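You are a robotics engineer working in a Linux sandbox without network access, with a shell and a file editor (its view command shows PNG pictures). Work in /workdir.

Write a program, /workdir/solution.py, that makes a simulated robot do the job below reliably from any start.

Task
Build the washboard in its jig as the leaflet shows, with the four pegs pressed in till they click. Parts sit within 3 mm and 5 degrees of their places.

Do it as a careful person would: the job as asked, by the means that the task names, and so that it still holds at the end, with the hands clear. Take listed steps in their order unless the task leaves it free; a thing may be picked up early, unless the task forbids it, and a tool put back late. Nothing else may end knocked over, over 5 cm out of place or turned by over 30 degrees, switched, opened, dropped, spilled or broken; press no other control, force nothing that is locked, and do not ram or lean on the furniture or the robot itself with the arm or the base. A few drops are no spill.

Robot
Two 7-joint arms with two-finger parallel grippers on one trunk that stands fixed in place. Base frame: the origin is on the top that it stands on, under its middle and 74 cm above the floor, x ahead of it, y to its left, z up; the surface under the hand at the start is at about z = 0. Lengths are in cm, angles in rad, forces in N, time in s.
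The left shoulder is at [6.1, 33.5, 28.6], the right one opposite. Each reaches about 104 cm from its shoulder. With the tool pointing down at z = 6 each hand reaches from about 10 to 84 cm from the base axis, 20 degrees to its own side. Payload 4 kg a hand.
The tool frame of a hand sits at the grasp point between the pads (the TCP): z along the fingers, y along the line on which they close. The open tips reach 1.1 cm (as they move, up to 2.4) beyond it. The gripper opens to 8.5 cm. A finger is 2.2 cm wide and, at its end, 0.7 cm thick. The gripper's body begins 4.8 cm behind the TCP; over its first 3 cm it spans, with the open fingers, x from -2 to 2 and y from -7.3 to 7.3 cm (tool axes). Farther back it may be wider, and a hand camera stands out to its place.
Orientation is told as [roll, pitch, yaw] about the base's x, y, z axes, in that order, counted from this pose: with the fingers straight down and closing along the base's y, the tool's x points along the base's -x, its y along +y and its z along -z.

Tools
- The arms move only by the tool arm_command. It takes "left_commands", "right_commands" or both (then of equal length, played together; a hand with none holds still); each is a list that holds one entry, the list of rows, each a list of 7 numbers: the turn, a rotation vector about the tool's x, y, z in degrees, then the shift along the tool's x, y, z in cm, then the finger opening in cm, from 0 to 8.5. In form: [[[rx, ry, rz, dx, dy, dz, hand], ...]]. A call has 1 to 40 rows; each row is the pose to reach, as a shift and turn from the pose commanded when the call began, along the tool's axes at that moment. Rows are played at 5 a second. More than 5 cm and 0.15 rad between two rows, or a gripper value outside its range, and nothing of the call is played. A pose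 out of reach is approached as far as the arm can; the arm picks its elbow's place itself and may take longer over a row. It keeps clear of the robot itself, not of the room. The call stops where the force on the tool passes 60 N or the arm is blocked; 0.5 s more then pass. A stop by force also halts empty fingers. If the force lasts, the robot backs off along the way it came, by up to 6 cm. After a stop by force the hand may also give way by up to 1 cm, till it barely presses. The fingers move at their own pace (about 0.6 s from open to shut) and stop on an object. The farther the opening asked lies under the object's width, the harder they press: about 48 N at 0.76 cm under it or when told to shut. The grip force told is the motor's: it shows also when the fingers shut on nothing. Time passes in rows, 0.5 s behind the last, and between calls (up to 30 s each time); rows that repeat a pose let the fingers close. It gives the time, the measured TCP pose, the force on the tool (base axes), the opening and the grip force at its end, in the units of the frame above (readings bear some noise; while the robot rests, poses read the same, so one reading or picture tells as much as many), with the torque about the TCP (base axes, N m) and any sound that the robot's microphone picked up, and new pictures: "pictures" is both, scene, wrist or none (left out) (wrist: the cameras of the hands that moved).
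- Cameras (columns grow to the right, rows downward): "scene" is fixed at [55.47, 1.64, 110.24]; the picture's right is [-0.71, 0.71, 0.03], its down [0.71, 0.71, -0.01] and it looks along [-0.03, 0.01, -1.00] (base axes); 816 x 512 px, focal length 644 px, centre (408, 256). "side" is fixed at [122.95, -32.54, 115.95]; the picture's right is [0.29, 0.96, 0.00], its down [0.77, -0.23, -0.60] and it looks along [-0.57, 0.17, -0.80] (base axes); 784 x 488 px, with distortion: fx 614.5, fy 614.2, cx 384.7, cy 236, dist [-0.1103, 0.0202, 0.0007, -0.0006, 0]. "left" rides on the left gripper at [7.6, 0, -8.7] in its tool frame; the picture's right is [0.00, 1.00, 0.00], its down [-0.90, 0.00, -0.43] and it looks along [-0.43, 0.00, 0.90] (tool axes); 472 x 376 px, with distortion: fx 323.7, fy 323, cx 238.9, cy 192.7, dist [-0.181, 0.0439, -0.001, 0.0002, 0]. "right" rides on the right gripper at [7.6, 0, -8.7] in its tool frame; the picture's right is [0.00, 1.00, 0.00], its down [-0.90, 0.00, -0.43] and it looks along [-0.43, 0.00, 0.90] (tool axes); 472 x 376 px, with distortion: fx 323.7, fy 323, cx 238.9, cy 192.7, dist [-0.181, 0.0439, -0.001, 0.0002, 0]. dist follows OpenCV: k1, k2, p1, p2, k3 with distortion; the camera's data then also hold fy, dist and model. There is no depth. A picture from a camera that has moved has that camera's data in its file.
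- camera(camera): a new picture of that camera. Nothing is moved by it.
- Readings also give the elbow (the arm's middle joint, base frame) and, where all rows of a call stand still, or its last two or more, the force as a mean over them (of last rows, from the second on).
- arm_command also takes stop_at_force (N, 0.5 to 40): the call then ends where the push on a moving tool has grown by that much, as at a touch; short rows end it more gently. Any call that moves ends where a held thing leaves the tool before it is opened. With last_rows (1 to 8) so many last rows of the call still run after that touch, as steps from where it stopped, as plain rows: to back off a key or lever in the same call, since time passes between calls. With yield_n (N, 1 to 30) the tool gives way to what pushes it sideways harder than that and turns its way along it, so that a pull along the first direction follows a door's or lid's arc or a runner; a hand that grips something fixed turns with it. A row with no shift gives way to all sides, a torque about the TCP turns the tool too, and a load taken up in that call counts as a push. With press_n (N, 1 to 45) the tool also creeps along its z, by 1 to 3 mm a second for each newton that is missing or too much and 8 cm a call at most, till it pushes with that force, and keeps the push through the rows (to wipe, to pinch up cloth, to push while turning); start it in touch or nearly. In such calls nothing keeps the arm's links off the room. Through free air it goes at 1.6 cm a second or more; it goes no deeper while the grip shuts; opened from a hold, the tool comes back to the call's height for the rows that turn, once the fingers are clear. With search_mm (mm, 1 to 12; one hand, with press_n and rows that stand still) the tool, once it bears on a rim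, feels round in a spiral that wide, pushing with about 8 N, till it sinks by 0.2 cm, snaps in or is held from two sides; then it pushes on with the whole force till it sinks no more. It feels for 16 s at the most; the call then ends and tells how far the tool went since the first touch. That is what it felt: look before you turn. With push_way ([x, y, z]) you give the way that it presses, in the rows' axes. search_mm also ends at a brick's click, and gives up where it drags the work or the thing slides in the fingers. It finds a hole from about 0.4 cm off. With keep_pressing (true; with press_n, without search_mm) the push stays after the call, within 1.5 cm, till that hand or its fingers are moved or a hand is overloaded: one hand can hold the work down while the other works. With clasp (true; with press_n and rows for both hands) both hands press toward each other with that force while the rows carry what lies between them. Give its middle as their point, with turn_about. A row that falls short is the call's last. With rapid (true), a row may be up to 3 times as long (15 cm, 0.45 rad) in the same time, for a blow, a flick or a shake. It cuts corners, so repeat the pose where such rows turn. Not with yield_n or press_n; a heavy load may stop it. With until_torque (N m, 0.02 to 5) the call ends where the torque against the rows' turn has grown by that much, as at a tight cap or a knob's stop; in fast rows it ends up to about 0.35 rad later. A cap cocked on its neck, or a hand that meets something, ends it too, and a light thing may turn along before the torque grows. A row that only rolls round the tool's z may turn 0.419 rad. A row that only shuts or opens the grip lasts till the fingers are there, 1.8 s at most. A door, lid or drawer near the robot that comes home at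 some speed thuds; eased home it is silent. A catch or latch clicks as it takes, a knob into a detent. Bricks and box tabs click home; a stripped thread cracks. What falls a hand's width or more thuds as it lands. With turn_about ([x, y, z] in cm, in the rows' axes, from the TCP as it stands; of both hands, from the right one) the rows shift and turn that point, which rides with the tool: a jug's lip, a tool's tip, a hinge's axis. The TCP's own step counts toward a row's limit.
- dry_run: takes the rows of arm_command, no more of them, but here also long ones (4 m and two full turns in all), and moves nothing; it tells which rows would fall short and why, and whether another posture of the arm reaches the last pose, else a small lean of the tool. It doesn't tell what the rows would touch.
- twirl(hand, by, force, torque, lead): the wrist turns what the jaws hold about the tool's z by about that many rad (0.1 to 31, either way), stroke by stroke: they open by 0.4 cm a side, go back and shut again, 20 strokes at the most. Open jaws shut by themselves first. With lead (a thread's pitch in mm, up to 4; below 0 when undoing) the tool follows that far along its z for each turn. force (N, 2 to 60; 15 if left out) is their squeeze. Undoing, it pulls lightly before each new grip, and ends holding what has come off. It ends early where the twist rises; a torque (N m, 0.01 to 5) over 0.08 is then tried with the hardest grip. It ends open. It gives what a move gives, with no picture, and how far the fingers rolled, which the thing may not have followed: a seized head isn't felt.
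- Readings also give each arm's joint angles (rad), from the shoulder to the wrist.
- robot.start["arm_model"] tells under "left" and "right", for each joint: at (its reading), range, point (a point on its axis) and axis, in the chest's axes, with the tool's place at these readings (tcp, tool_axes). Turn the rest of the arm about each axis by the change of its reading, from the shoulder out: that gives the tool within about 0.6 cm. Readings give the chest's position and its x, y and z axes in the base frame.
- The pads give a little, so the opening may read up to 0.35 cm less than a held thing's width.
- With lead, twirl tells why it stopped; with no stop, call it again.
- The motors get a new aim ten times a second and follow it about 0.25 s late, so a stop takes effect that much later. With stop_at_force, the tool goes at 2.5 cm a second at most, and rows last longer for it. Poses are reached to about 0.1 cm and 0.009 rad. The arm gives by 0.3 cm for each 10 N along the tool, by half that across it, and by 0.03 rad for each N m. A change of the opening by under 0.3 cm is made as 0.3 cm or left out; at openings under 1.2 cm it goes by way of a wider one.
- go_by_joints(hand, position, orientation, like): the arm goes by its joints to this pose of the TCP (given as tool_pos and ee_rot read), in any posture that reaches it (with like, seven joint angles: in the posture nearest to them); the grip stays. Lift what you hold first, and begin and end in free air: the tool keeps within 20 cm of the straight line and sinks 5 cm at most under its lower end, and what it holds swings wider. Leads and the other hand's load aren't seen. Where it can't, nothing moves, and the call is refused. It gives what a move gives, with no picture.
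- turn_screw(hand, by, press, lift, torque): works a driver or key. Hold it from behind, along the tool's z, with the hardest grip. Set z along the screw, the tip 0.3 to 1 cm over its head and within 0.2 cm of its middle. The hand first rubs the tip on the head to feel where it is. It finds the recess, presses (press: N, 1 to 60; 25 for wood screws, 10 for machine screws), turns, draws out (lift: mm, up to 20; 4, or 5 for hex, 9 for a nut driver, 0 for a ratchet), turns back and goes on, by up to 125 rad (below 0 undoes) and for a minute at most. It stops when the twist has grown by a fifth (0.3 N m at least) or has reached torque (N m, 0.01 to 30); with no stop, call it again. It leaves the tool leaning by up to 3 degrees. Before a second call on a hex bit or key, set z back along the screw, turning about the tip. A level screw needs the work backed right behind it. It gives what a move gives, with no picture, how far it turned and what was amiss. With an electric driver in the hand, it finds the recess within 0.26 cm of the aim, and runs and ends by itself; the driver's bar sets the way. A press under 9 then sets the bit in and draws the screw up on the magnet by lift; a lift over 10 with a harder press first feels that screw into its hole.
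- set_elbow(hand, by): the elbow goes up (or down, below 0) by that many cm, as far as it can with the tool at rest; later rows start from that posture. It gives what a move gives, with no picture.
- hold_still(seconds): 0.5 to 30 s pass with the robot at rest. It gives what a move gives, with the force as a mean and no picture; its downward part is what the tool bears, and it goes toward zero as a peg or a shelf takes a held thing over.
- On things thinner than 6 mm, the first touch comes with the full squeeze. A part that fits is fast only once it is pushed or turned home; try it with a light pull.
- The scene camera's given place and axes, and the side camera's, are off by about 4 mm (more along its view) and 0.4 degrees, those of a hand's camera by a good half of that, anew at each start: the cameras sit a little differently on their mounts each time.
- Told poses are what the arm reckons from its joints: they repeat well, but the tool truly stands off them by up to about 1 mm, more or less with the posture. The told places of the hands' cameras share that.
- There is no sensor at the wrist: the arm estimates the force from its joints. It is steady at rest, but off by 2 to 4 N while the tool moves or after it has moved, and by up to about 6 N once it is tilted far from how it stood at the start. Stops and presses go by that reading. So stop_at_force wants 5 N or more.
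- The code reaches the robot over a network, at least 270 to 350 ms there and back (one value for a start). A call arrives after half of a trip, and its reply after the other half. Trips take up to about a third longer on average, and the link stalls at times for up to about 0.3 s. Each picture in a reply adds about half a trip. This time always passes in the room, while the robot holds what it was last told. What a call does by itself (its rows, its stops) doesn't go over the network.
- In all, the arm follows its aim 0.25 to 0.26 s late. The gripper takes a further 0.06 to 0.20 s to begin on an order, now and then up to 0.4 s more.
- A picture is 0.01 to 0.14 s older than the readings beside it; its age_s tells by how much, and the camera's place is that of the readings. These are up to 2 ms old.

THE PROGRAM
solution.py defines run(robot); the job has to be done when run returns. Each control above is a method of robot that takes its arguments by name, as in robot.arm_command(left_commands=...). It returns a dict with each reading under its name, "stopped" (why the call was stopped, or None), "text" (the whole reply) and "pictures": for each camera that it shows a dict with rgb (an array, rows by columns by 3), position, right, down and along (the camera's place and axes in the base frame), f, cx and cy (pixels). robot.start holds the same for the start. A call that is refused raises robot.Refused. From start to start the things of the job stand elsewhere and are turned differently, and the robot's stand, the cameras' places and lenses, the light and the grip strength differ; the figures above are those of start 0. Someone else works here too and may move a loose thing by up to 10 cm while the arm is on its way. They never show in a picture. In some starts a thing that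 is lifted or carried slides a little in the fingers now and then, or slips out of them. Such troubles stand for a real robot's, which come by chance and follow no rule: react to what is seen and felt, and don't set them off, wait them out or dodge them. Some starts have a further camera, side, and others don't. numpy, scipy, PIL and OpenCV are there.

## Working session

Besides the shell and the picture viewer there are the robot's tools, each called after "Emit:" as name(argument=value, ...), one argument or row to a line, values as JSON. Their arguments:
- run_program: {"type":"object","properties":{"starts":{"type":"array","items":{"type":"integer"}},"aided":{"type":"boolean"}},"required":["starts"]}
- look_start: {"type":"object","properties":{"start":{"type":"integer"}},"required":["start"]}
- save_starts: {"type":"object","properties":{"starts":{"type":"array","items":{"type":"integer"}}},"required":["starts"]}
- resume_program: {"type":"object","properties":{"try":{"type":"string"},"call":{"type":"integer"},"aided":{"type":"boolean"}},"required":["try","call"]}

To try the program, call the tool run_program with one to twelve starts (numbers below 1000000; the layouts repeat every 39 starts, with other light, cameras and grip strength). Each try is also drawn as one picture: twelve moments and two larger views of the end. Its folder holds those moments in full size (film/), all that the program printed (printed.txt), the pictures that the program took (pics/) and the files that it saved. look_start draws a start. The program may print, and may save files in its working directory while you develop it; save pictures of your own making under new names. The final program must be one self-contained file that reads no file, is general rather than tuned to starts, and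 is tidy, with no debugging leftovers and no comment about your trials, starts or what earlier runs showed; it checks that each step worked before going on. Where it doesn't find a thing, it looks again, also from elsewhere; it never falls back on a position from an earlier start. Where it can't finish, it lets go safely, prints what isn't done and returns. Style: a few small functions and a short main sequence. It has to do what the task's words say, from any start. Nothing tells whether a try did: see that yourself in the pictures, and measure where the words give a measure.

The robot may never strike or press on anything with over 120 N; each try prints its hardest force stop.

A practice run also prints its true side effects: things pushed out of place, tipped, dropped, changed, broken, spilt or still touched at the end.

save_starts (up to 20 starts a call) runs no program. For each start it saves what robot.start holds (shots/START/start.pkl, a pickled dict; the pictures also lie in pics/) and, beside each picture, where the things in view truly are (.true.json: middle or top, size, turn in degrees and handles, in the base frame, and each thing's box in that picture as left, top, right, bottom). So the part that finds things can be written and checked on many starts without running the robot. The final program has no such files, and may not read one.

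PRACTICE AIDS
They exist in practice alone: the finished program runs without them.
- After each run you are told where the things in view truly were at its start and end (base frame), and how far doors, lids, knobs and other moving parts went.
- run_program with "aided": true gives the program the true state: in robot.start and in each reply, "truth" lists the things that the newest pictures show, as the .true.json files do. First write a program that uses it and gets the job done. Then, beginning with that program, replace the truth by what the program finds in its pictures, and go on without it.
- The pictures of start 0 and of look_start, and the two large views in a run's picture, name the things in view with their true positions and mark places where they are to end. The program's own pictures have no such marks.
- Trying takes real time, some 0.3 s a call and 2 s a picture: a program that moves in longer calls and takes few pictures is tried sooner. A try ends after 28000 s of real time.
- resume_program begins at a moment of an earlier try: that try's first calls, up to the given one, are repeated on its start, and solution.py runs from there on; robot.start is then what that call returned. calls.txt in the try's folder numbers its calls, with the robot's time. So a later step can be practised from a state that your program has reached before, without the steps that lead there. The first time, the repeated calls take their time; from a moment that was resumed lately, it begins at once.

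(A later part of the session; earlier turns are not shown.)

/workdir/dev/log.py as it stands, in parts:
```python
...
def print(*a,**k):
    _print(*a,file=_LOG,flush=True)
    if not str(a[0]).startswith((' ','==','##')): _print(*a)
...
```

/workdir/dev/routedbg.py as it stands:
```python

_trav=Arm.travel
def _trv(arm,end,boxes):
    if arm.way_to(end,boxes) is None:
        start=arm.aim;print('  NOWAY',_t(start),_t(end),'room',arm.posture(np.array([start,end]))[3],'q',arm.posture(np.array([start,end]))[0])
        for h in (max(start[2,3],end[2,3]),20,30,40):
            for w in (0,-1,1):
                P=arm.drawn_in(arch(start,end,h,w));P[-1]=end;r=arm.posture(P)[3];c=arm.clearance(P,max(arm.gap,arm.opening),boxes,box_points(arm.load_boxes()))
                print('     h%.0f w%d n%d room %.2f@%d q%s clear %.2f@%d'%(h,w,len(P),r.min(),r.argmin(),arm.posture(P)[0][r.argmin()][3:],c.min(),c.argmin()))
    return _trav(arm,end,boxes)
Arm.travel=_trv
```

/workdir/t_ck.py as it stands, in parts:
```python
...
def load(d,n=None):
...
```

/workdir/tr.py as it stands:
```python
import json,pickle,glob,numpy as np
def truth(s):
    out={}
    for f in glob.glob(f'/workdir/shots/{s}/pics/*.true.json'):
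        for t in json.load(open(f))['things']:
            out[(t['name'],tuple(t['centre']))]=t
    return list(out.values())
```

```bash
cd /workdir && export OMP_NUM_THREADS=1 && (timeout 560 python3 smoke.py drop=rail 0 1 2 3 4 5 6 7 8 9 10 11 12 13 14 15 2>&1 | grep -v Gimbal | cut -c1-260)
```

```text
0: t1054 n585 cpu13 lle rra rra DROP(41,-13,1.2) lra90 rra rra rhe rri rle rpe75 rpe0 rpe75 rpe0 | the rail slipped out of the hand ; OK
1: t1092 n609 cpu13 lle rra rra rra DROP(54,-8,2.0) lra90 down rra0 rra lhe lri rle rpe0 rpe0 rpe75 rpe0 | the rail slipped out of the hand ; OK
2: t1272 n685 cpu22 lle rra DROP(56,-53,1.2) rra60 down rra0 rra rra rra lhe lri rle rpe90 down lpe75 rpe0 rpe90 down lpe75 rpe0 | the rail slipped out of the hand ; OK
3: t1297 n710 cpu46 rle rra DROP(49,-39,1.2) drag4 rra60 rra rra rra lhe lri lle rpe90 down lpe75 rpe90 down rpe75 lpe90 down lpe75 lpe0 | the rail slipped out of the hand ; OK
4: t1192 n661 cpu27 lle rra rra rra rra DROP(34,-19,1.2) lra90 down rra0 lhe lri rle rpe0 rpe90 down rpe75 rpe90 down rpe75 rpe0 | the rail slipped out of the hand ; OK
5: t1239 n674 cpu25 lle rra rra rra rra DROP(32,9,2.2) drag2 rra60 rhe rri rle rpe0 rpe120 down lpe90 rpe105 down lpe75 rpe0 | the rail slipped out of the hand ; OK
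6: t1056 n597 cpu12 lle rra rra DROP(56,-16,1.2) rra75 down rra0 rra rra lhe lri rle rpe0 rpe0 rpe0 rpe0 | the rail slipped out of the hand ; OK
7: t414 n240 cpu11 lle rra rra rra rra DROP(33,-37,1.2) nodrag | the rail slipped out of the hand ; there is no rail that a hand can take to its place ; not in place: 1 x leg, 1 x rail, 1 x head board, 1 x ribbed panel, 4 x peg
8: t1210 n652 cpu18 lle rra DROP(64,-40,1.2) rra75 down rra0 rra rra rra rhe rri rle rpe90 down lpe75 lpe90 rpe75 rpe0 | the rail slipped out of the hand ; OK
9: t1181 n654 cpu26 lle rra rra DROP(55,-51,1.2) rra75 down lra0 rra rra rhe rri rle rpe0 rpe75 down rpe75 rpe90 down rpe75 rpe0 | the rail slipped out of the hand ; OK
10: t1133 n625 cpu33 rle rra rra DROP(32,-2,1.2) rra45 rra rra lhe lri rle rpe0 rpe75 rpe90 down rpe75 lpe0 | the rail slipped out of the hand ; OK
11: t1219 n663 cpu23 lle rra DROP(38,4,1.2) rra60 rra rra rra lhe lri rle rpe90 down lpe90 rpe75 rpe75 down rpe75 rpe0 | the rail slipped out of the hand ; OK
12: t1085 n606 cpu11 lle rra DROP(35,-12,1.2) lra90 down rra0 rra rra rra lhe lri rle rpe0 rpe0 rpe0 rpe0 | the rail slipped out of the hand ; OK
13: t1277 n695 cpu25 lle rra rra rra rra DROP(43,-23,1.2) lra60 down lra0 lhe lri rle rpe90 down rpe90 lpe120 down rpe45 rpe60 down rpe75 rpe0 | the rail slipped out of the hand ; OK
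14: t1166 n647 cpu25 lle rra rra DROP(51,-42,1.2) rra75 down lra0 rra rra rhe rri rle rpe0 rpe135 down rpe75 rpe105 down rpe75 rpe0 | the rail slipped out of the hand ; OK
15: t1455 n804 cpu25 lle rra rra rra DROP(41,-46,1.2) rra90 down rra0 rra lhe lri rle rpe90 down rpe90 rpe105 down rpe75 rpe0 | the rail slipped out of the hand ; there is no peg that a hand can take to its place ; there is no peg that a hand can take to its p
```

```bash
cd /workdir && export OMP_NUM_THREADS=1 && (timeout 560 python3 smoke.py drop=head_board 0 1 2 3 4 5 6 7 8 9 10 11 2>&1 | grep -v Gimbal | cut -c1-300)
```

```text
0: t480 n272 cpu6 lle rra rra rra rra rhe DROP(43,-18,0.3) drag2 nodrag | the head board slipped out of the hand ; there is no head board that a hand can take to its place ; not in place: 1 x leg, 1 x head board, 1 x ribbed panel, 4 x peg
1: t1072 n595 cpu13 lle rra rra rra rra lhe DROP(54,-3,1.1) lhe90 Hr20 lri rle rpe0 rpe0 rpe75 rpe0 | the head board slipped out of the hand ; OK
2: t1225 n663 cpu25 lle rra rra rra rra lhe DROP(61,30,0.3) lhe60 Hr20 lri rle rpe90 down lpe75 rpe0 rpe90 down lpe75 rpe0 | the head board slipped out of the hand ; OK
3: t464 n267 cpu8 rle rra rra rra rra lhe DROP(42,27,1.1) nodrag | the head board slipped out of the hand ; there is no head board that a hand can take to its place ; not in place: 1 x leg, 1 x head board, 1 x ribbed panel, 4 x peg
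4: t1186 n654 cpu27 lle rra rra rra rra lhe DROP(57,-5,1.1) lhe75 Hr20 lri rle rpe0 rpe90 down rpe75 rpe90 down rpe75 rpe0 | the head board slipped out of the hand ; OK
5: t1164 n635 cpu21 lle rra rra rra rra rhe DROP(27,39,0.3) lhe60 Hr20 rri rle rpe0 rpe120 down lpe90 rpe105 down lpe75 rpe0 | the head board slipped out of the hand ; OK
6: t1064 n589 cpu12 lle rra rra rra rra lhe DROP(59,-11,1.1) lhe75 Hr20 lri rle rpe0 rpe0 rpe0 rpe0 | the head board slipped out of the hand ; OK
7: t1184 n644 cpu17 lle rra rra rra rra lhe DROP(35,-7,0.3) lhe60 Hr20 lri rle rpe90 rpe90 down rpe75 lpe75 rpe0 | the head board slipped out of the hand ; OK
8: t1129 n616 cpu14 lle rra rra rra rra rhe DROP(34,33,0.3) lhe60 Hr20 rri rle rpe90 down lpe75 lpe90 rpe75 rpe0 | the head board slipped out of the hand ; OK
9: t460 n266 cpu5 lle rra rra rra rra rhe DROP(46,-21,0.3) nodrag | the head board slipped out of the hand ; there is no head board that a hand can take to its place ; not in place: 1 x leg, 1 x head board, 1 x ribbed panel, 4 x peg
10: t1177 n640 cpu33 rle rra rra rra rra lhe DROP(33,-8,0.3) drag2 lhe60 Hr20 lri rle rpe0 rpe75 rpe90 down rpe75 lpe0 | the head board slipped out of the hand ; OK
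11: t1215 n659 cpu20 lle rra rra rra rra lhe DROP(60,2,1.1) lhe60 Hr20 lri rle rpe90 down lpe90 rpe75 rpe75 down rpe75 rpe0 | the head board slipped out of the hand ; OK
```

```bash
cd /workdir && export OMP_NUM_THREADS=1 && (timeout 560 python3 smoke.py drop=leg drop=peg 16 17 18 19 20 21 22 23 24 25 26 27 28 29 2>&1 | grep -v Gimbal | cut -c1-300)
```

```text
16: t1143 n633 cpu18 lle rra rra rra rra lhe lri lle DROP(59,11,1.8) lle0 rpe0 rpe90 DROP(60,-21,1.8) rpe75 lpe75 rpe0 | the leg slipped out of the hand ; the peg slipped out of the hand ; OK
17: t1176 n652 cpu23 lle rra rra rra rra lhe lri rle DROP(35,-11,1.0) lle0 rpe75 rpe105 down rpe75 rpe90 down DROP(63,-12,1.8) rpe75 rpe0 | the leg slipped out of the hand ; the peg slipped out of the hand ; OK
18: t1392 n751 cpu44 lle DROP(55,3,1.8) lle0 rra rra rra rra lhe lri rle rpe90 down rpe90 rpe105 down rpe75 DROP(52,-5,0.9) lpe135 down rpe75 rpe150 down lpe60 rpe0 | the leg slipped out of the hand ; the peg slipped out of the hand ; OK
19: t1378 n746 cpu30 lle DROP(50,-8,2.0) lle0 rra rra rra rra lhe lri lle rpe0 DROP(40,-26,1.8) rpe90 down lpe75 rpe105 down lpe75 rpe75 down lpe75 rpe0 | the leg slipped out of the hand ; the peg slipped out of the hand ; OK
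20: t1245 n689 cpu23 lle DROP(63,-21,1.8) rle0 rra rra rra rra lhe lri lle rpe90 down rpe90 DROP(54,-23,0.9) rpe90 down rpe75 rpe75 rpe75 rpe0 | the leg slipped out of the hand ; the peg slipped out of the hand ; OK
21: t1175 n641 cpu19 lle rra rra rra rra lhe lri rle rpe75 down lpe75 DROP(52,-12,0.9) lpe75 rpe90 down lpe75 rpe75 rpe0 | the peg slipped out of the hand ; OK
22: t1278 n695 cpu26 lle DROP(50,-8,2.0) lle0 rra rra rra rra lhe lri rle rpe0 rpe90 down lpe75 rpe90 down DROP(41,4,1.0) rpe60 down lpe75 rpe0 | the leg slipped out of the hand ; the peg slipped out of the hand ; OK
23: t1081 n602 cpu38 rle rra rra rra rra lhe lri lle rpe90 down DROP(61,-7,1.8) rpe90 rpe90 down rpe75 rpe75 lpe0 | the peg slipped out of the hand ; OK
24: t895 n499 cpu9 lle DROP(50,-3,1.0) lle0 rra rra rra rra lhe lri rle rpe75 DROP(37,-18,1.0) | the leg slipped out of the hand ; the peg slipped out of the hand ; the peg is not where it was ; not in place: 4 x peg
25: t1440 n787 cpu19 lle DROP(40,-3,2.0) lle0 rra rra rra rra rhe rri rle rpe45 DROP(57,-28,0.9) rpe90 rpe75 rpe75 | the leg slipped out of the hand ; the peg slipped out of the hand ; there is no peg that a hand can take to its place ; there is no peg that a hand can take to its place ; not in plac
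26: t1260 n698 cpu31 lle DROP(48,-0,2.0) lle0 rra rra rra rra lhe lri rle rpe90 down DROP(59,-11,1.8) rpe90 rpe90 down rpe75 rpe60 down rpe75 rpe0 | the leg slipped out of the hand ; the peg slipped out of the hand ; OK
27: t1269 n700 cpu27 lle rra rra rra rra lhe lri lle DROP(39,-5,1.0) lle0 rpe90 down rpe90 rpe75 rpe75 DROP(39,-25,0.9) lpe90 down lpe75 rpe0 | the leg slipped out of the hand ; the peg slipped out of the hand ; OK
28: t1115 n614 cpu20 lle rra rra rra rra lhe lri rle rpe90 rpe105 DROP(63,-41,0.9) rpe75 rpe90 down lpe75 rpe0 | the peg slipped out of the hand ; OK
29: t1233 n680 cpu22 lle DROP(39,-4,2.0) lle0 rra rra rra rra rhe rri rle rpe0 rpe75 down rpe75 DROP(72,7,0.9) lpe90 rpe105 down rpe75 rpe0 | the leg slipped out of the hand ; the peg slipped out of the hand ; OK
```

```bash
cd /workdir && export OMP_NUM_THREADS=1 && (timeout 570 python3 smoke.py $(seq 0 38) 2>&1 | grep -v Gimbal | cut -c1-230)
```

```text
0: t881 n502 cpu10 lle rra rra rra rra rhe rri rle rpe75 rpe0 rpe75 rpe0 | OK
1: t894 n509 cpu10 lle rra rra rra rra lhe lri rle rpe0 rpe0 rpe75 rpe0 | OK
2: t1061 n583 cpu23 lle rra rra rra rra lhe lri rle rpe90 down lpe75 rpe0 rpe90 down lpe75 rpe0 | OK
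3: t1090 n604 cpu45 rle rra rra rra rra lhe lri lle rpe90 down lpe75 rpe90 down rpe75 lpe90 down lpe75 lpe0 | OK
4: t999 n565 cpu24 lle rra rra rra rra lhe lri rle rpe0 rpe90 down rpe75 rpe90 down rpe75 rpe0 | OK
5: t1014 n561 cpu17 lle rra rra rra rra rhe rri rle rpe0 rpe120 down lpe90 rpe105 down lpe75 rpe0 | OK
6: t885 n503 cpu9 lle rra rra rra rra lhe lri rle rpe0 rpe0 rpe0 rpe0 | OK
7: t992 n554 cpu14 lle rra rra rra rra lhe lri rle rpe90 rpe90 down rpe75 lpe75 rpe0 | OK
8: t978 n541 cpu14 lle rra rra rra rra rhe rri rle rpe90 down lpe75 lpe90 rpe75 rpe0 | OK
9: t970 n550 cpu20 lle rra rra rra rra rhe rri rle rpe0 rpe75 down rpe75 rpe90 down rpe75 rpe0 | OK
10: t956 n537 cpu37 rle rra rra rra rra lhe lri rle rpe0 rpe75 rpe90 down rpe75 lpe0 | OK
11: t1064 n585 cpu25 lle rra rra rra rra lhe lri rle rpe90 down lpe90 rpe75 rpe75 down rpe75 rpe0 | OK
12: t887 n505 cpu11 lle rra rra rra rra lhe lri rle rpe0 rpe0 rpe0 rpe0 | OK
13: t1091 n602 cpu27 lle rra rra rra rra lhe lri rle rpe90 down rpe90 lpe120 down rpe45 rpe60 down rpe75 rpe0 | OK
14: t972 n551 cpu20 lle rra rra rra rra rhe rri rle rpe0 rpe135 down rpe75 rpe105 down rpe75 rpe0 | OK
15: t1299 n720 cpu25 lle rra rra rra rra lhe lri rle rpe90 down rpe90 rpe105 down rpe75 rpe0 | there is no peg that a hand can take to its place ; there is no peg that a hand can take to its place ; not in place: 1 x peg
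16: t971 n547 cpu17 lle rra rra rra rra lhe lri lle rpe0 rpe90 down rpe75 lpe75 rpe0 | OK
17: t1005 n566 cpu22 lle rra rra rra rra lhe lri rle rpe75 rpe105 down rpe75 rpe90 down rpe75 rpe0 | OK
18: t1085 n600 cpu39 lle rra rra rra rra lhe lri rle rpe90 down rpe90 rpe105 down rpe75 rpe150 down lpe60 rpe0 | OK
19: t1047 n581 cpu21 lle rra rra rra rra lhe lri lle rpe0 rpe105 down lpe75 rpe75 down lpe75 rpe0 | OK
20: t974 n548 cpu17 lle rra rra rra rra lhe lri lle rpe90 down rpe90 rpe75 rpe75 rpe0 | OK
21: t1056 n583 cpu22 lle rra rra rra rra lhe lri rle rpe75 down lpe75 rpe90 down lpe75 rpe75 rpe0 | OK
22: t1047 n580 cpu23 lle rra rra rra rra lhe lri rle rpe0 rpe90 down lpe75 rpe90 down lpe75 rpe0 | OK
23: t1001 n563 cpu43 rle rra rra rra rra lhe lri lle rpe90 down rpe90 rpe90 down rpe75 rpe75 lpe0 | OK
24: t1016 n571 cpu23 lle rra rra rra rra lhe lri rle rpe75 rpe90 down rpe75 rpe90 down rpe75 rpe0 | OK
25: t892 n505 cpu13 lle rra rra rra rra rhe rri rle rpe45 rpe75 rpe75 rpe0 | OK
26: t1056 n596 cpu29 lle rra rra rra rra lhe lri rle rpe90 down rpe90 rpe90 down rpe75 rpe60 down rpe75 rpe0 | OK
27: t960 n544 cpu18 lle rra rra rra rra lhe lri lle rpe90 down rpe90 rpe75 rpe75 rpe0 | OK
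28: t1074 n589 cpu23 lle rra rra rra rra lhe lri rle rpe90 rpe105 down lpe75 rpe90 down lpe75 rpe0 | OK
29: t978 n555 cpu19 lle rra rra rra rra rhe rri rle rpe0 rpe75 down rpe75 rpe105 down rpe75 rpe0 | OK
30: t1101 n602 cpu48 rle rra rra rra rra lhe lri rle rpe90 down rpe90 rpe90 down lpe75 rpe120 down lpe75 lpe0 | OK
31: t943 n535 cpu11 rle rra rra rra rra rhe rri rle rpe0 rpe0 rpe75 rpe0 | OK
32: t933 n529 cpu45 rle rra rra rra rra lhe lri lle rpe0 rpe0 rpe105 down rpe75 lpe0 | OK
33: t978 n548 cpu15 lle rra rra rra rra lhe lri rle rpe0 rpe0 rpe90 down lpe75 rpe0 | OK
34: t978 n540 cpu14 lle rra rra rra rra rhe rri rle rpe0 lpe90 rpe90 down lpe90 rpe0 | OK
35: t944 n533 cpu14 lle rra rra rra rra rhe rri rle rpe0 rpe90 down lpe75 rpe75 rpe0 | OK
36: t990 n563 cpu28 lle rra rra rra rra lhe lri lle rpe90 rpe105 down rpe75 rpe90 down rpe75 rpe0 | OK
37: t922 n527 cpu16 lle rra rra rra rra lhe lri lle rpe0 rpe90 down rpe75 rpe0 rpe0 | OK
38: t948 n538 cpu16 lle rra rra rra rra lhe lri rle rpe0 rpe0 rpe90 down rpe75 rpe0 | OK
```

```bash
cd /workdir && ls -d runs/*_start15 runs/*_start54 runs/*_start93 runs/*_start132 2>/dev/null; python3 - <<'E'
from tr import truth
import pickle,numpy as np,os
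np.set_printoptions(precision=2,suppress=True)
for t in truth(15):
    if t['name'] in('peg','rail board','washboard leaflet','washboard jig','leg board'): print(t)
print(os.path.exists('pegtruth.pkl'))
if os.path.exists('pegtruth.pkl'): print(pickle.load(open('pegtruth.pkl','rb')).get(15))
E
```

```text
runs/015_start15
runs/029_start15
{'name': 'washboard jig', 'centre': [46.0, -3.0, 1.0], 'size': [38.0, 8.0, 2.0], 'yaw': 90.0, 'tilt': 0, 'foot_top_z': [0.0, 2.0], 'box': [116, 79, 400, 138]}
{'name': 'peg', 'centre': [60.8, -31.6, 1.7], 'size': [1.9, 1.9, 2.4], 'yaw': -82.0, 'tilt': 90, 'foot_top_z': [0.6, 2.9], 'box': [70, 199, 83, 215]}
{'name': 'peg', 'centre': [52.5, -39.9, 1.0], 'size': [1.9, 1.9, 2.4], 'yaw': -133.0, 'tilt': 97, 'foot_top_z': [-0.2, 2.3], 'box': [11, 150, 21, 161]}
{'name': 'peg', 'centre': [35.4, -35.1, 1.0], 'size': [1.9, 1.9, 2.4], 'yaw': -49.0, 'tilt': 90, 'foot_top_z': [0.0, 1.9], 'box': [13, 30, 31, 49]}
{'name': 'peg', 'centre': [39.9, -29.4, 2.2], 'size': [1.9, 1.9, 2.4], 'yaw': 90.0, 'tilt': 0, 'foot_top_z': [1.0, 3.4], 'box': [51, 61, 68, 77]}
{'name': 'washboard leaflet', 'centre': [19.5, -3.0, 13.3], 'size': [42.0, 19.3, 26.5], 'yaw': 90.0, 'tilt': 0, 'foot_top_z': [0.0, 26.5]}
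{'name': 'leg board', 'centre': [61.1, -0.6, 0.4], 'size': [37.0, 12.0, 0.8], 'yaw': 92.0, 'tilt': 0, 'foot_top_z': [0.0, 0.8], 'box': [149, 164, 394, 240]}
{'name': 'rail board', 'centre': [49.5, -33.0, 1.5], 'size': [13.0, 24.0, 2.9], 'yaw': 90.0, 'tilt': 0, 'foot_top_z': [0.0, 2.9], 'box': [-6, 45, 115, 210]}
False
```

Emit:
look_start(
  start=15,
)

```text
time: 0.0
left_tool_pos: [45.56, -5.82, 36.42]
left_ee_rot: [0.0, 0.0, 0.0]
left_contact_force: [0.0, 0.0, 0.0]
left_ft_torque: [0.0, -0.01, 0.0]
left_finger_gap: 8.51
left_grasp_force: 0.1
left_joint angles: [0.798, 0.616, 0.059, 0.812, -0.035, 1.716, 2.388]
left_elbow: [23.39, 15.99, 62.9]
right_tool_pos: [38.01, -49.86, 35.28]
right_ee_rot: [-0.004, 0.003, 0.002]
right_contact_force: [-0.2, 0.2, -0.1]
right_ft_torque: [-0.01, 0.02, -0.02]
right_finger_gap: 8.51
right_grasp_force: 0.1
right_joint angles: [0.002, 0.122, 0.562, 1.597, -0.059, 1.443, -2.576]
right_elbow: [11.5, -33.6, 70.3]
chest position: [0.01, 0.01, 28.57]
chest axes: [[1.0, 0.0, 0.0], [0.0, 1.0, 0.0], [0.0, 0.0, 1.0]]
pictures: runs/032_start15/pics/000_scene.png, runs/032_start15/pics/000_right.png, runs/032_start15/pics/000_left.png, runs/032_start15/pics/000_side.png
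```

View /workdir/runs/032_start15/pics/000_scene.png

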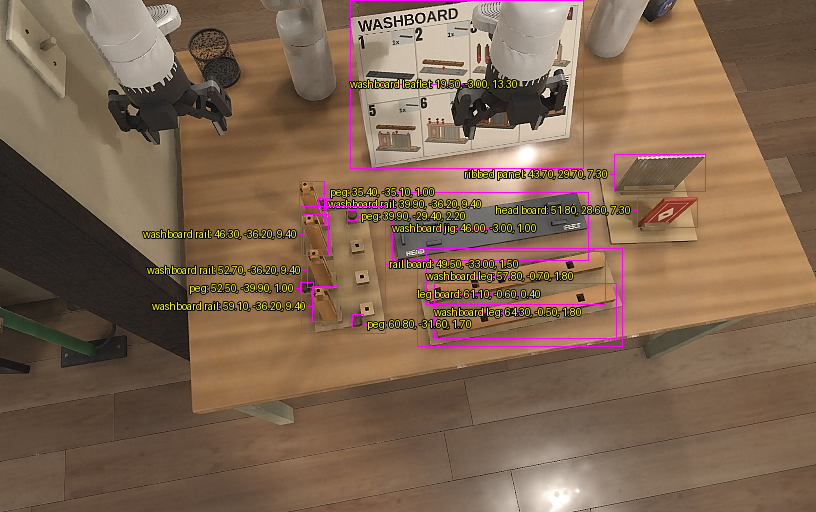

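```bash
cd /workdir && grep -n "PICK peg\|peg AT\|^the\|^there\|^not" runs/029_start15/log.txt | cut -c1-220; cat t_pegplan.py | head -40
```

```text
191:the rail slipped out of the hand
449:the leg slipped out of the hand
609:    fit#131 peg AT [ 39.82 -29.38   2.9 ] axis [ 0. -0.  1.] views [182, 183, 184] sup 0.87 -> [39.74 -29.32 2.18 | 0.0 0.0 36.0] delta [-0.08 0.06 -0.72 | 0.0 0.0 36.0]
610:    PICK peg right slant 0 w3.1 [39.74 -29.32 2.18 | 0.0 0.0 36.0] [39.74 -29.32 4.68 | lean 0.0 0.0 yaw -144.0]
655:    fit#139 peg AT [ 52.49 -40.71   0.8 ] axis [ 0.29 -0.96 -0.  ] views [193, 194, 195] sup 0.65 -> [52.41 -39.75 0.94 | 56.7 76.5 -56.7] delta [-0.08 0.96 0.14 | 56.7 76.5 -56.7]
656:    PICK peg right slant 45 w2.2 [52.41 -39.75 0.94 | 56.7 76.5 -56.7] [52.89 -41.33 2.63 | lean 43.1 13.1 yaw 106.9]
677:    fit#144 peg AT [60.97 -1.25  1.69] axis [ 0.06 -1.    0.  ] views [200, 201, 202] sup 0.85 -> [60.96 -0.53 1.72 | 66.9 70.8 -66.9] delta [-0.00 0.73 0.03 | 66.9 70.8 -66.9]
678:    PICK peg right slant 75 w3.1 [60.96 -0.53 1.72 | 66.9 70.8 -66.9] [61.04 -1.84 3.61 | lean 15.0 0.8 yaw 93.2]
723:    fit#152 peg AT [ 35.49 -35.71   0.8 ] axis [ 0.66 -0.75 -0.  ] views [212, 213, 214] sup 0.70 -> [35.33 -35.05 0.94 | 37.8 84.1 -37.8] delta [-0.16 0.66 0.14 | 37.8 84.1 -37.8]
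724:    PICK peg right slant 60 w2.2 [35.33 -35.05 0.94 | 37.8 84.1 -37.8] [35.84 -35.63 2.89 | lean 22.4 19.9 yaw 131.6]
744:    fit#157 peg AT [60.98 -1.27  1.59] axis [ 0.03 -1.    0.  ] views [219, 220, 221] sup 0.83 -> [60.49 -0.70 1.72 | 67.9 70.1 -67.9] delta [-0.48 0.57 0.13 | 67.9 70.1 -67.9]
745:    PICK peg right slant 75 w3.1 [60.49 -0.70 1.72 | 67.9 70.1 -67.9] [60.53 -2.02 3.61 | lean 15.0 0.5 yaw -88.2]
812:    fit#169 peg AT [ 61.15 -31.71   1.7 ] axis [ 0.99  0.16 -0.  ] views [238, 239, 240] sup 0.78 -> [60.73 -31.58 1.72 | -7.2 89.8 7.2] delta [-0.42 0.13 0.02 | -7.2 89.8 7.2]
813:    PICK peg right slant 75 w3.1 [60.73 -31.58 1.72 | -7.2 89.8 7.2] [62.32 -31.33 3.32 | lean -2.4 14.8 yaw -170.8]
864:the washboard is built
"""which lying pegs have no plan? every loose peg of every layout, with axis headings that do not intersect anything"""
from offline import *
from multiprocessing import Pool
def setup(s):
    b=Bench(Fake(s));P=true_poses(s)
    for k,p,t in P:
        if k in('jig','leaflet','rail tray','leg tray'): b.things.append(Thing(k,p))
    jig=b.all('jig')[0];B=[Thing('leg',jig.pose@shift(z=z)) for z in (2,17)]+[Thing('rail',jig.pose@shift(x,z=9.5)) for x in MORTISES]
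    B+=[Thing('head board',jig.pose@shift(-11.6,z=9.45)),Thing('ribbed panel',jig.pose@shift(3.75,z=9.45))]
    for t in B: t.built=True
    b.things+=B
    for a in b.arms: a.aim=b.lookout(a,0)
    return b,P,[Thing('hole',r.pose@shift(z=RAIL_END)) for r in b.all('rail')]
def job(s):
    b,P,holes=setup(s);out=[]
    for k,p,t in P:
        if k!='peg' or t['tilt']<5: continue
        res=''
        for yaw in ([t['yaw']+90*k for k in range(4)] if t['tilt']<170 else [0]):
            pose=frame(t['centre'])@turn(z=np.radians(yaw))@turn(y=np.radians(t['tilt']));pose=at_rest(pose,b.boxes());peg=Thing('peg',pose,True)
            pts=apply(pose,peg.shape.edges[:,0])
            if gaps(pts[None],0,b.boxes())[0]<-.12: res+='x';continue
            b.things.append(peg);hole=holes[s%4]
            seat=in_hole(hole)
            if plan(b,[peg],seat): res+='D'
            else:
                res+='L' if any(plan(b,[peg],r) for r in list(resting_places(b,peg))[:12:2]) else '-'
            b.things.remove(peg)
        out.append('%s t%d %s'%(apply(inv(b.all('rail tray')[0].pose),t['centre']).round(1).tolist() if '-' in res else '',t['tilt'],res))
    return '%d: '%s+' |'.join(out)
if __name__=='__main__':
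    with Pool(2) as P:
        for o in P.imap(job,[int(a) for a in sys.argv[1:]] or range(39)): print(o,flush=True)
```

```bash
cd /workdir; for r in 022 023 024 025 026 027 028 030 031; do for d in runs/${r}_start*; do [ -f $d/printed.txt ] && echo "$d: $(grep -h 'slipped\|is built\|not in place' $d/printed.txt | sed 's/ slipped out of the hand//; s/the //' | tr '\n' ';')"; done; done | cut -c1-160
```

```text
runs/022_start0: 
runs/022_start11: 
runs/022_start12: 
runs/022_start17: 
runs/022_start22: leg;
runs/022_start5: 
runs/022_start6: leg;
runs/022_start7: head board;    raise Stuck(f"{lost.kind}");<run_path>.Stuck: head board;
runs/023_start6: 
runs/024_start6: 
runs/025_start0: 
runs/025_start11: 
runs/025_start13: ERR rail Stuck('rail');
runs/025_start17: 
runs/025_start22: 
runs/025_start5: ERR ribbed panel Stuck('ribbed panel');
runs/026_start39: washboard is built;
runs/026_start40: peg;not in place: 4 x peg;
runs/026_start44: washboard is built;
runs/026_start46: washboard is built;
runs/026_start47: washboard is built;
runs/026_start50: washboard is built;
runs/026_start51: rail;not in place: 1 x leg, 1 x head board, 1 x ribbed panel, 4 x peg;
runs/026_start56: head board;not in place: 1 x leg, 1 x head board, 1 x ribbed panel, 4 x peg;
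runs/026_start59: rail;not in place: 1 x leg, 1 x rail, 1 x head board, 1 x ribbed panel, 4 x peg;
runs/026_start70: not in place: 2 x leg, 4 x rail, 1 x head board, 1 x ribbed panel, 4 x peg;
runs/027_start44: 
runs/028_start40: head board;washboard is built;
runs/028_start41: washboard is built;
runs/028_start42: rail;peg;not in place: 1 x peg;
runs/028_start43: peg;not in place: 1 x peg;
runs/028_start45: washboard is built;
runs/028_start48: washboard is built;
runs/028_start49: washboard is built;
runs/028_start51: washboard is built;
runs/028_start52: not in place: 1 x peg;
runs/028_start56: rail;washboard is built;
runs/028_start59: not in place: 1 x peg;
runs/028_start70: washboard is built;
runs/030_start100: washboard is built;
runs/030_start101: washboard is built;
runs/030_start102: washboard is built;
runs/030_start103: washboard is built;
runs/030_start104: rail;washboard is built;
runs/030_start105: washboard is built;
runs/030_start106: washboard is built;
runs/030_start107: peg;washboard is built;
runs/030_start108: not in place: 1 x peg;
runs/030_start92: not in place: 1 x leg, 1 x ribbed panel, 4 x peg;
runs/030_start94: washboard is built;
runs/030_start99: washboard is built;
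runs/031_start110: rail;rail;washboard is built;
runs/031_start111: washboard is built;
runs/031_start112: washboard is built;
runs/031_start114: rail;peg;washboard is built;
runs/031_start115: leg;washboard is built;
runs/031_start116: washboard is built;
runs/031_start117: washboard is built;
runs/031_start122: washboard is built;
runs/031_start130: peg;peg;washboard is built;
runs/031_start131: washboard is built;
runs/031_start135: washboard is built;
runs/031_start147: washboard is built;
```

```bash
cd /workdir && awk 'length>120 {print FILENAME":"FNR": "length}' src/*.py | tr '\n' ' '; python3 -m pyflakes solution.py 2>&1 | head; python3 - <<'E'
import ast
t=ast.parse(open('/workdir/solution.py').read())
fs=[(n.end_lineno-n.lineno+1,n.name) for n in ast.walk(t) if isinstance(n,ast.FunctionDef)]
print(len(fs),sorted(fs)[::-1][:12])
names={n.name for n in ast.walk(t) if isinstance(n,(ast.FunctionDef,ast.ClassDef))}|{x.id for n in t.body if isinstance(n,ast.Assign) for tg in n.targets for x in ast.walk(tg) if isinstance(x,ast.Name)}
used={n.id for n in ast.walk(t) if isinstance(n,ast.Name) and isinstance(n.ctx,ast.Load)}|{n.attr for n in ast.walk(t) if isinstance(n,ast.Attribute)}
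print('unused',names-used)
E
```

```text
src/20_shapes.py:93: 122 src/20_shapes.py:94: 121 src/20_shapes.py:144: 125 src/20_shapes.py:170: 121 src/30_camera.py:53: 122 src/30_camera.py:64: 126 src/30_camera.py:75: 123 src/40_arm.py:112: 122 src/50_find.py:45: 126 src/50_find.py:51: 130 src/50_find.py:52: 131 src/50_find.py:89: 125 src/50_find.py:95: 121 src/50_find.py:98: 131 src/50_find.py:120: 123 src/50_find.py:220: 126 src/60_bench.py:7: 121 src/60_bench.py:122: 124 src/60_bench.py:168: 123 src/60_bench.py:247: 127 src/70_work.py:45: 122 src/70_work.py:50: 142 src/70_work.py:53: 134 src/70_work.py:56: 122 src/70_work.py:59: 134 src/70_work.py:64: 122 src/70_work.py:210: 122 src/70_work.py:218: 136 src/70_work.py:220: 121 src/70_work.py:242: 123 src/70_work.py:246: 122 src/70_work.py:269: 125 src/70_work.py:281: 130 src/70_work.py:356: 125 src/70_work.py:367: 123 
python3.13: No module named pyflakes
193 [(28, 'insert'), (26, 'align'), (25, 'plan'), (24, 'survey'), (24, 'peg_at'), (23, 'look_closely'), (22, 'guesses'), (22, 'fit'), (21, 'calibrate'), (20, 'scan'), (20, 'route'), (19, 'press')]
unused {'on_plane', 'run'}
```

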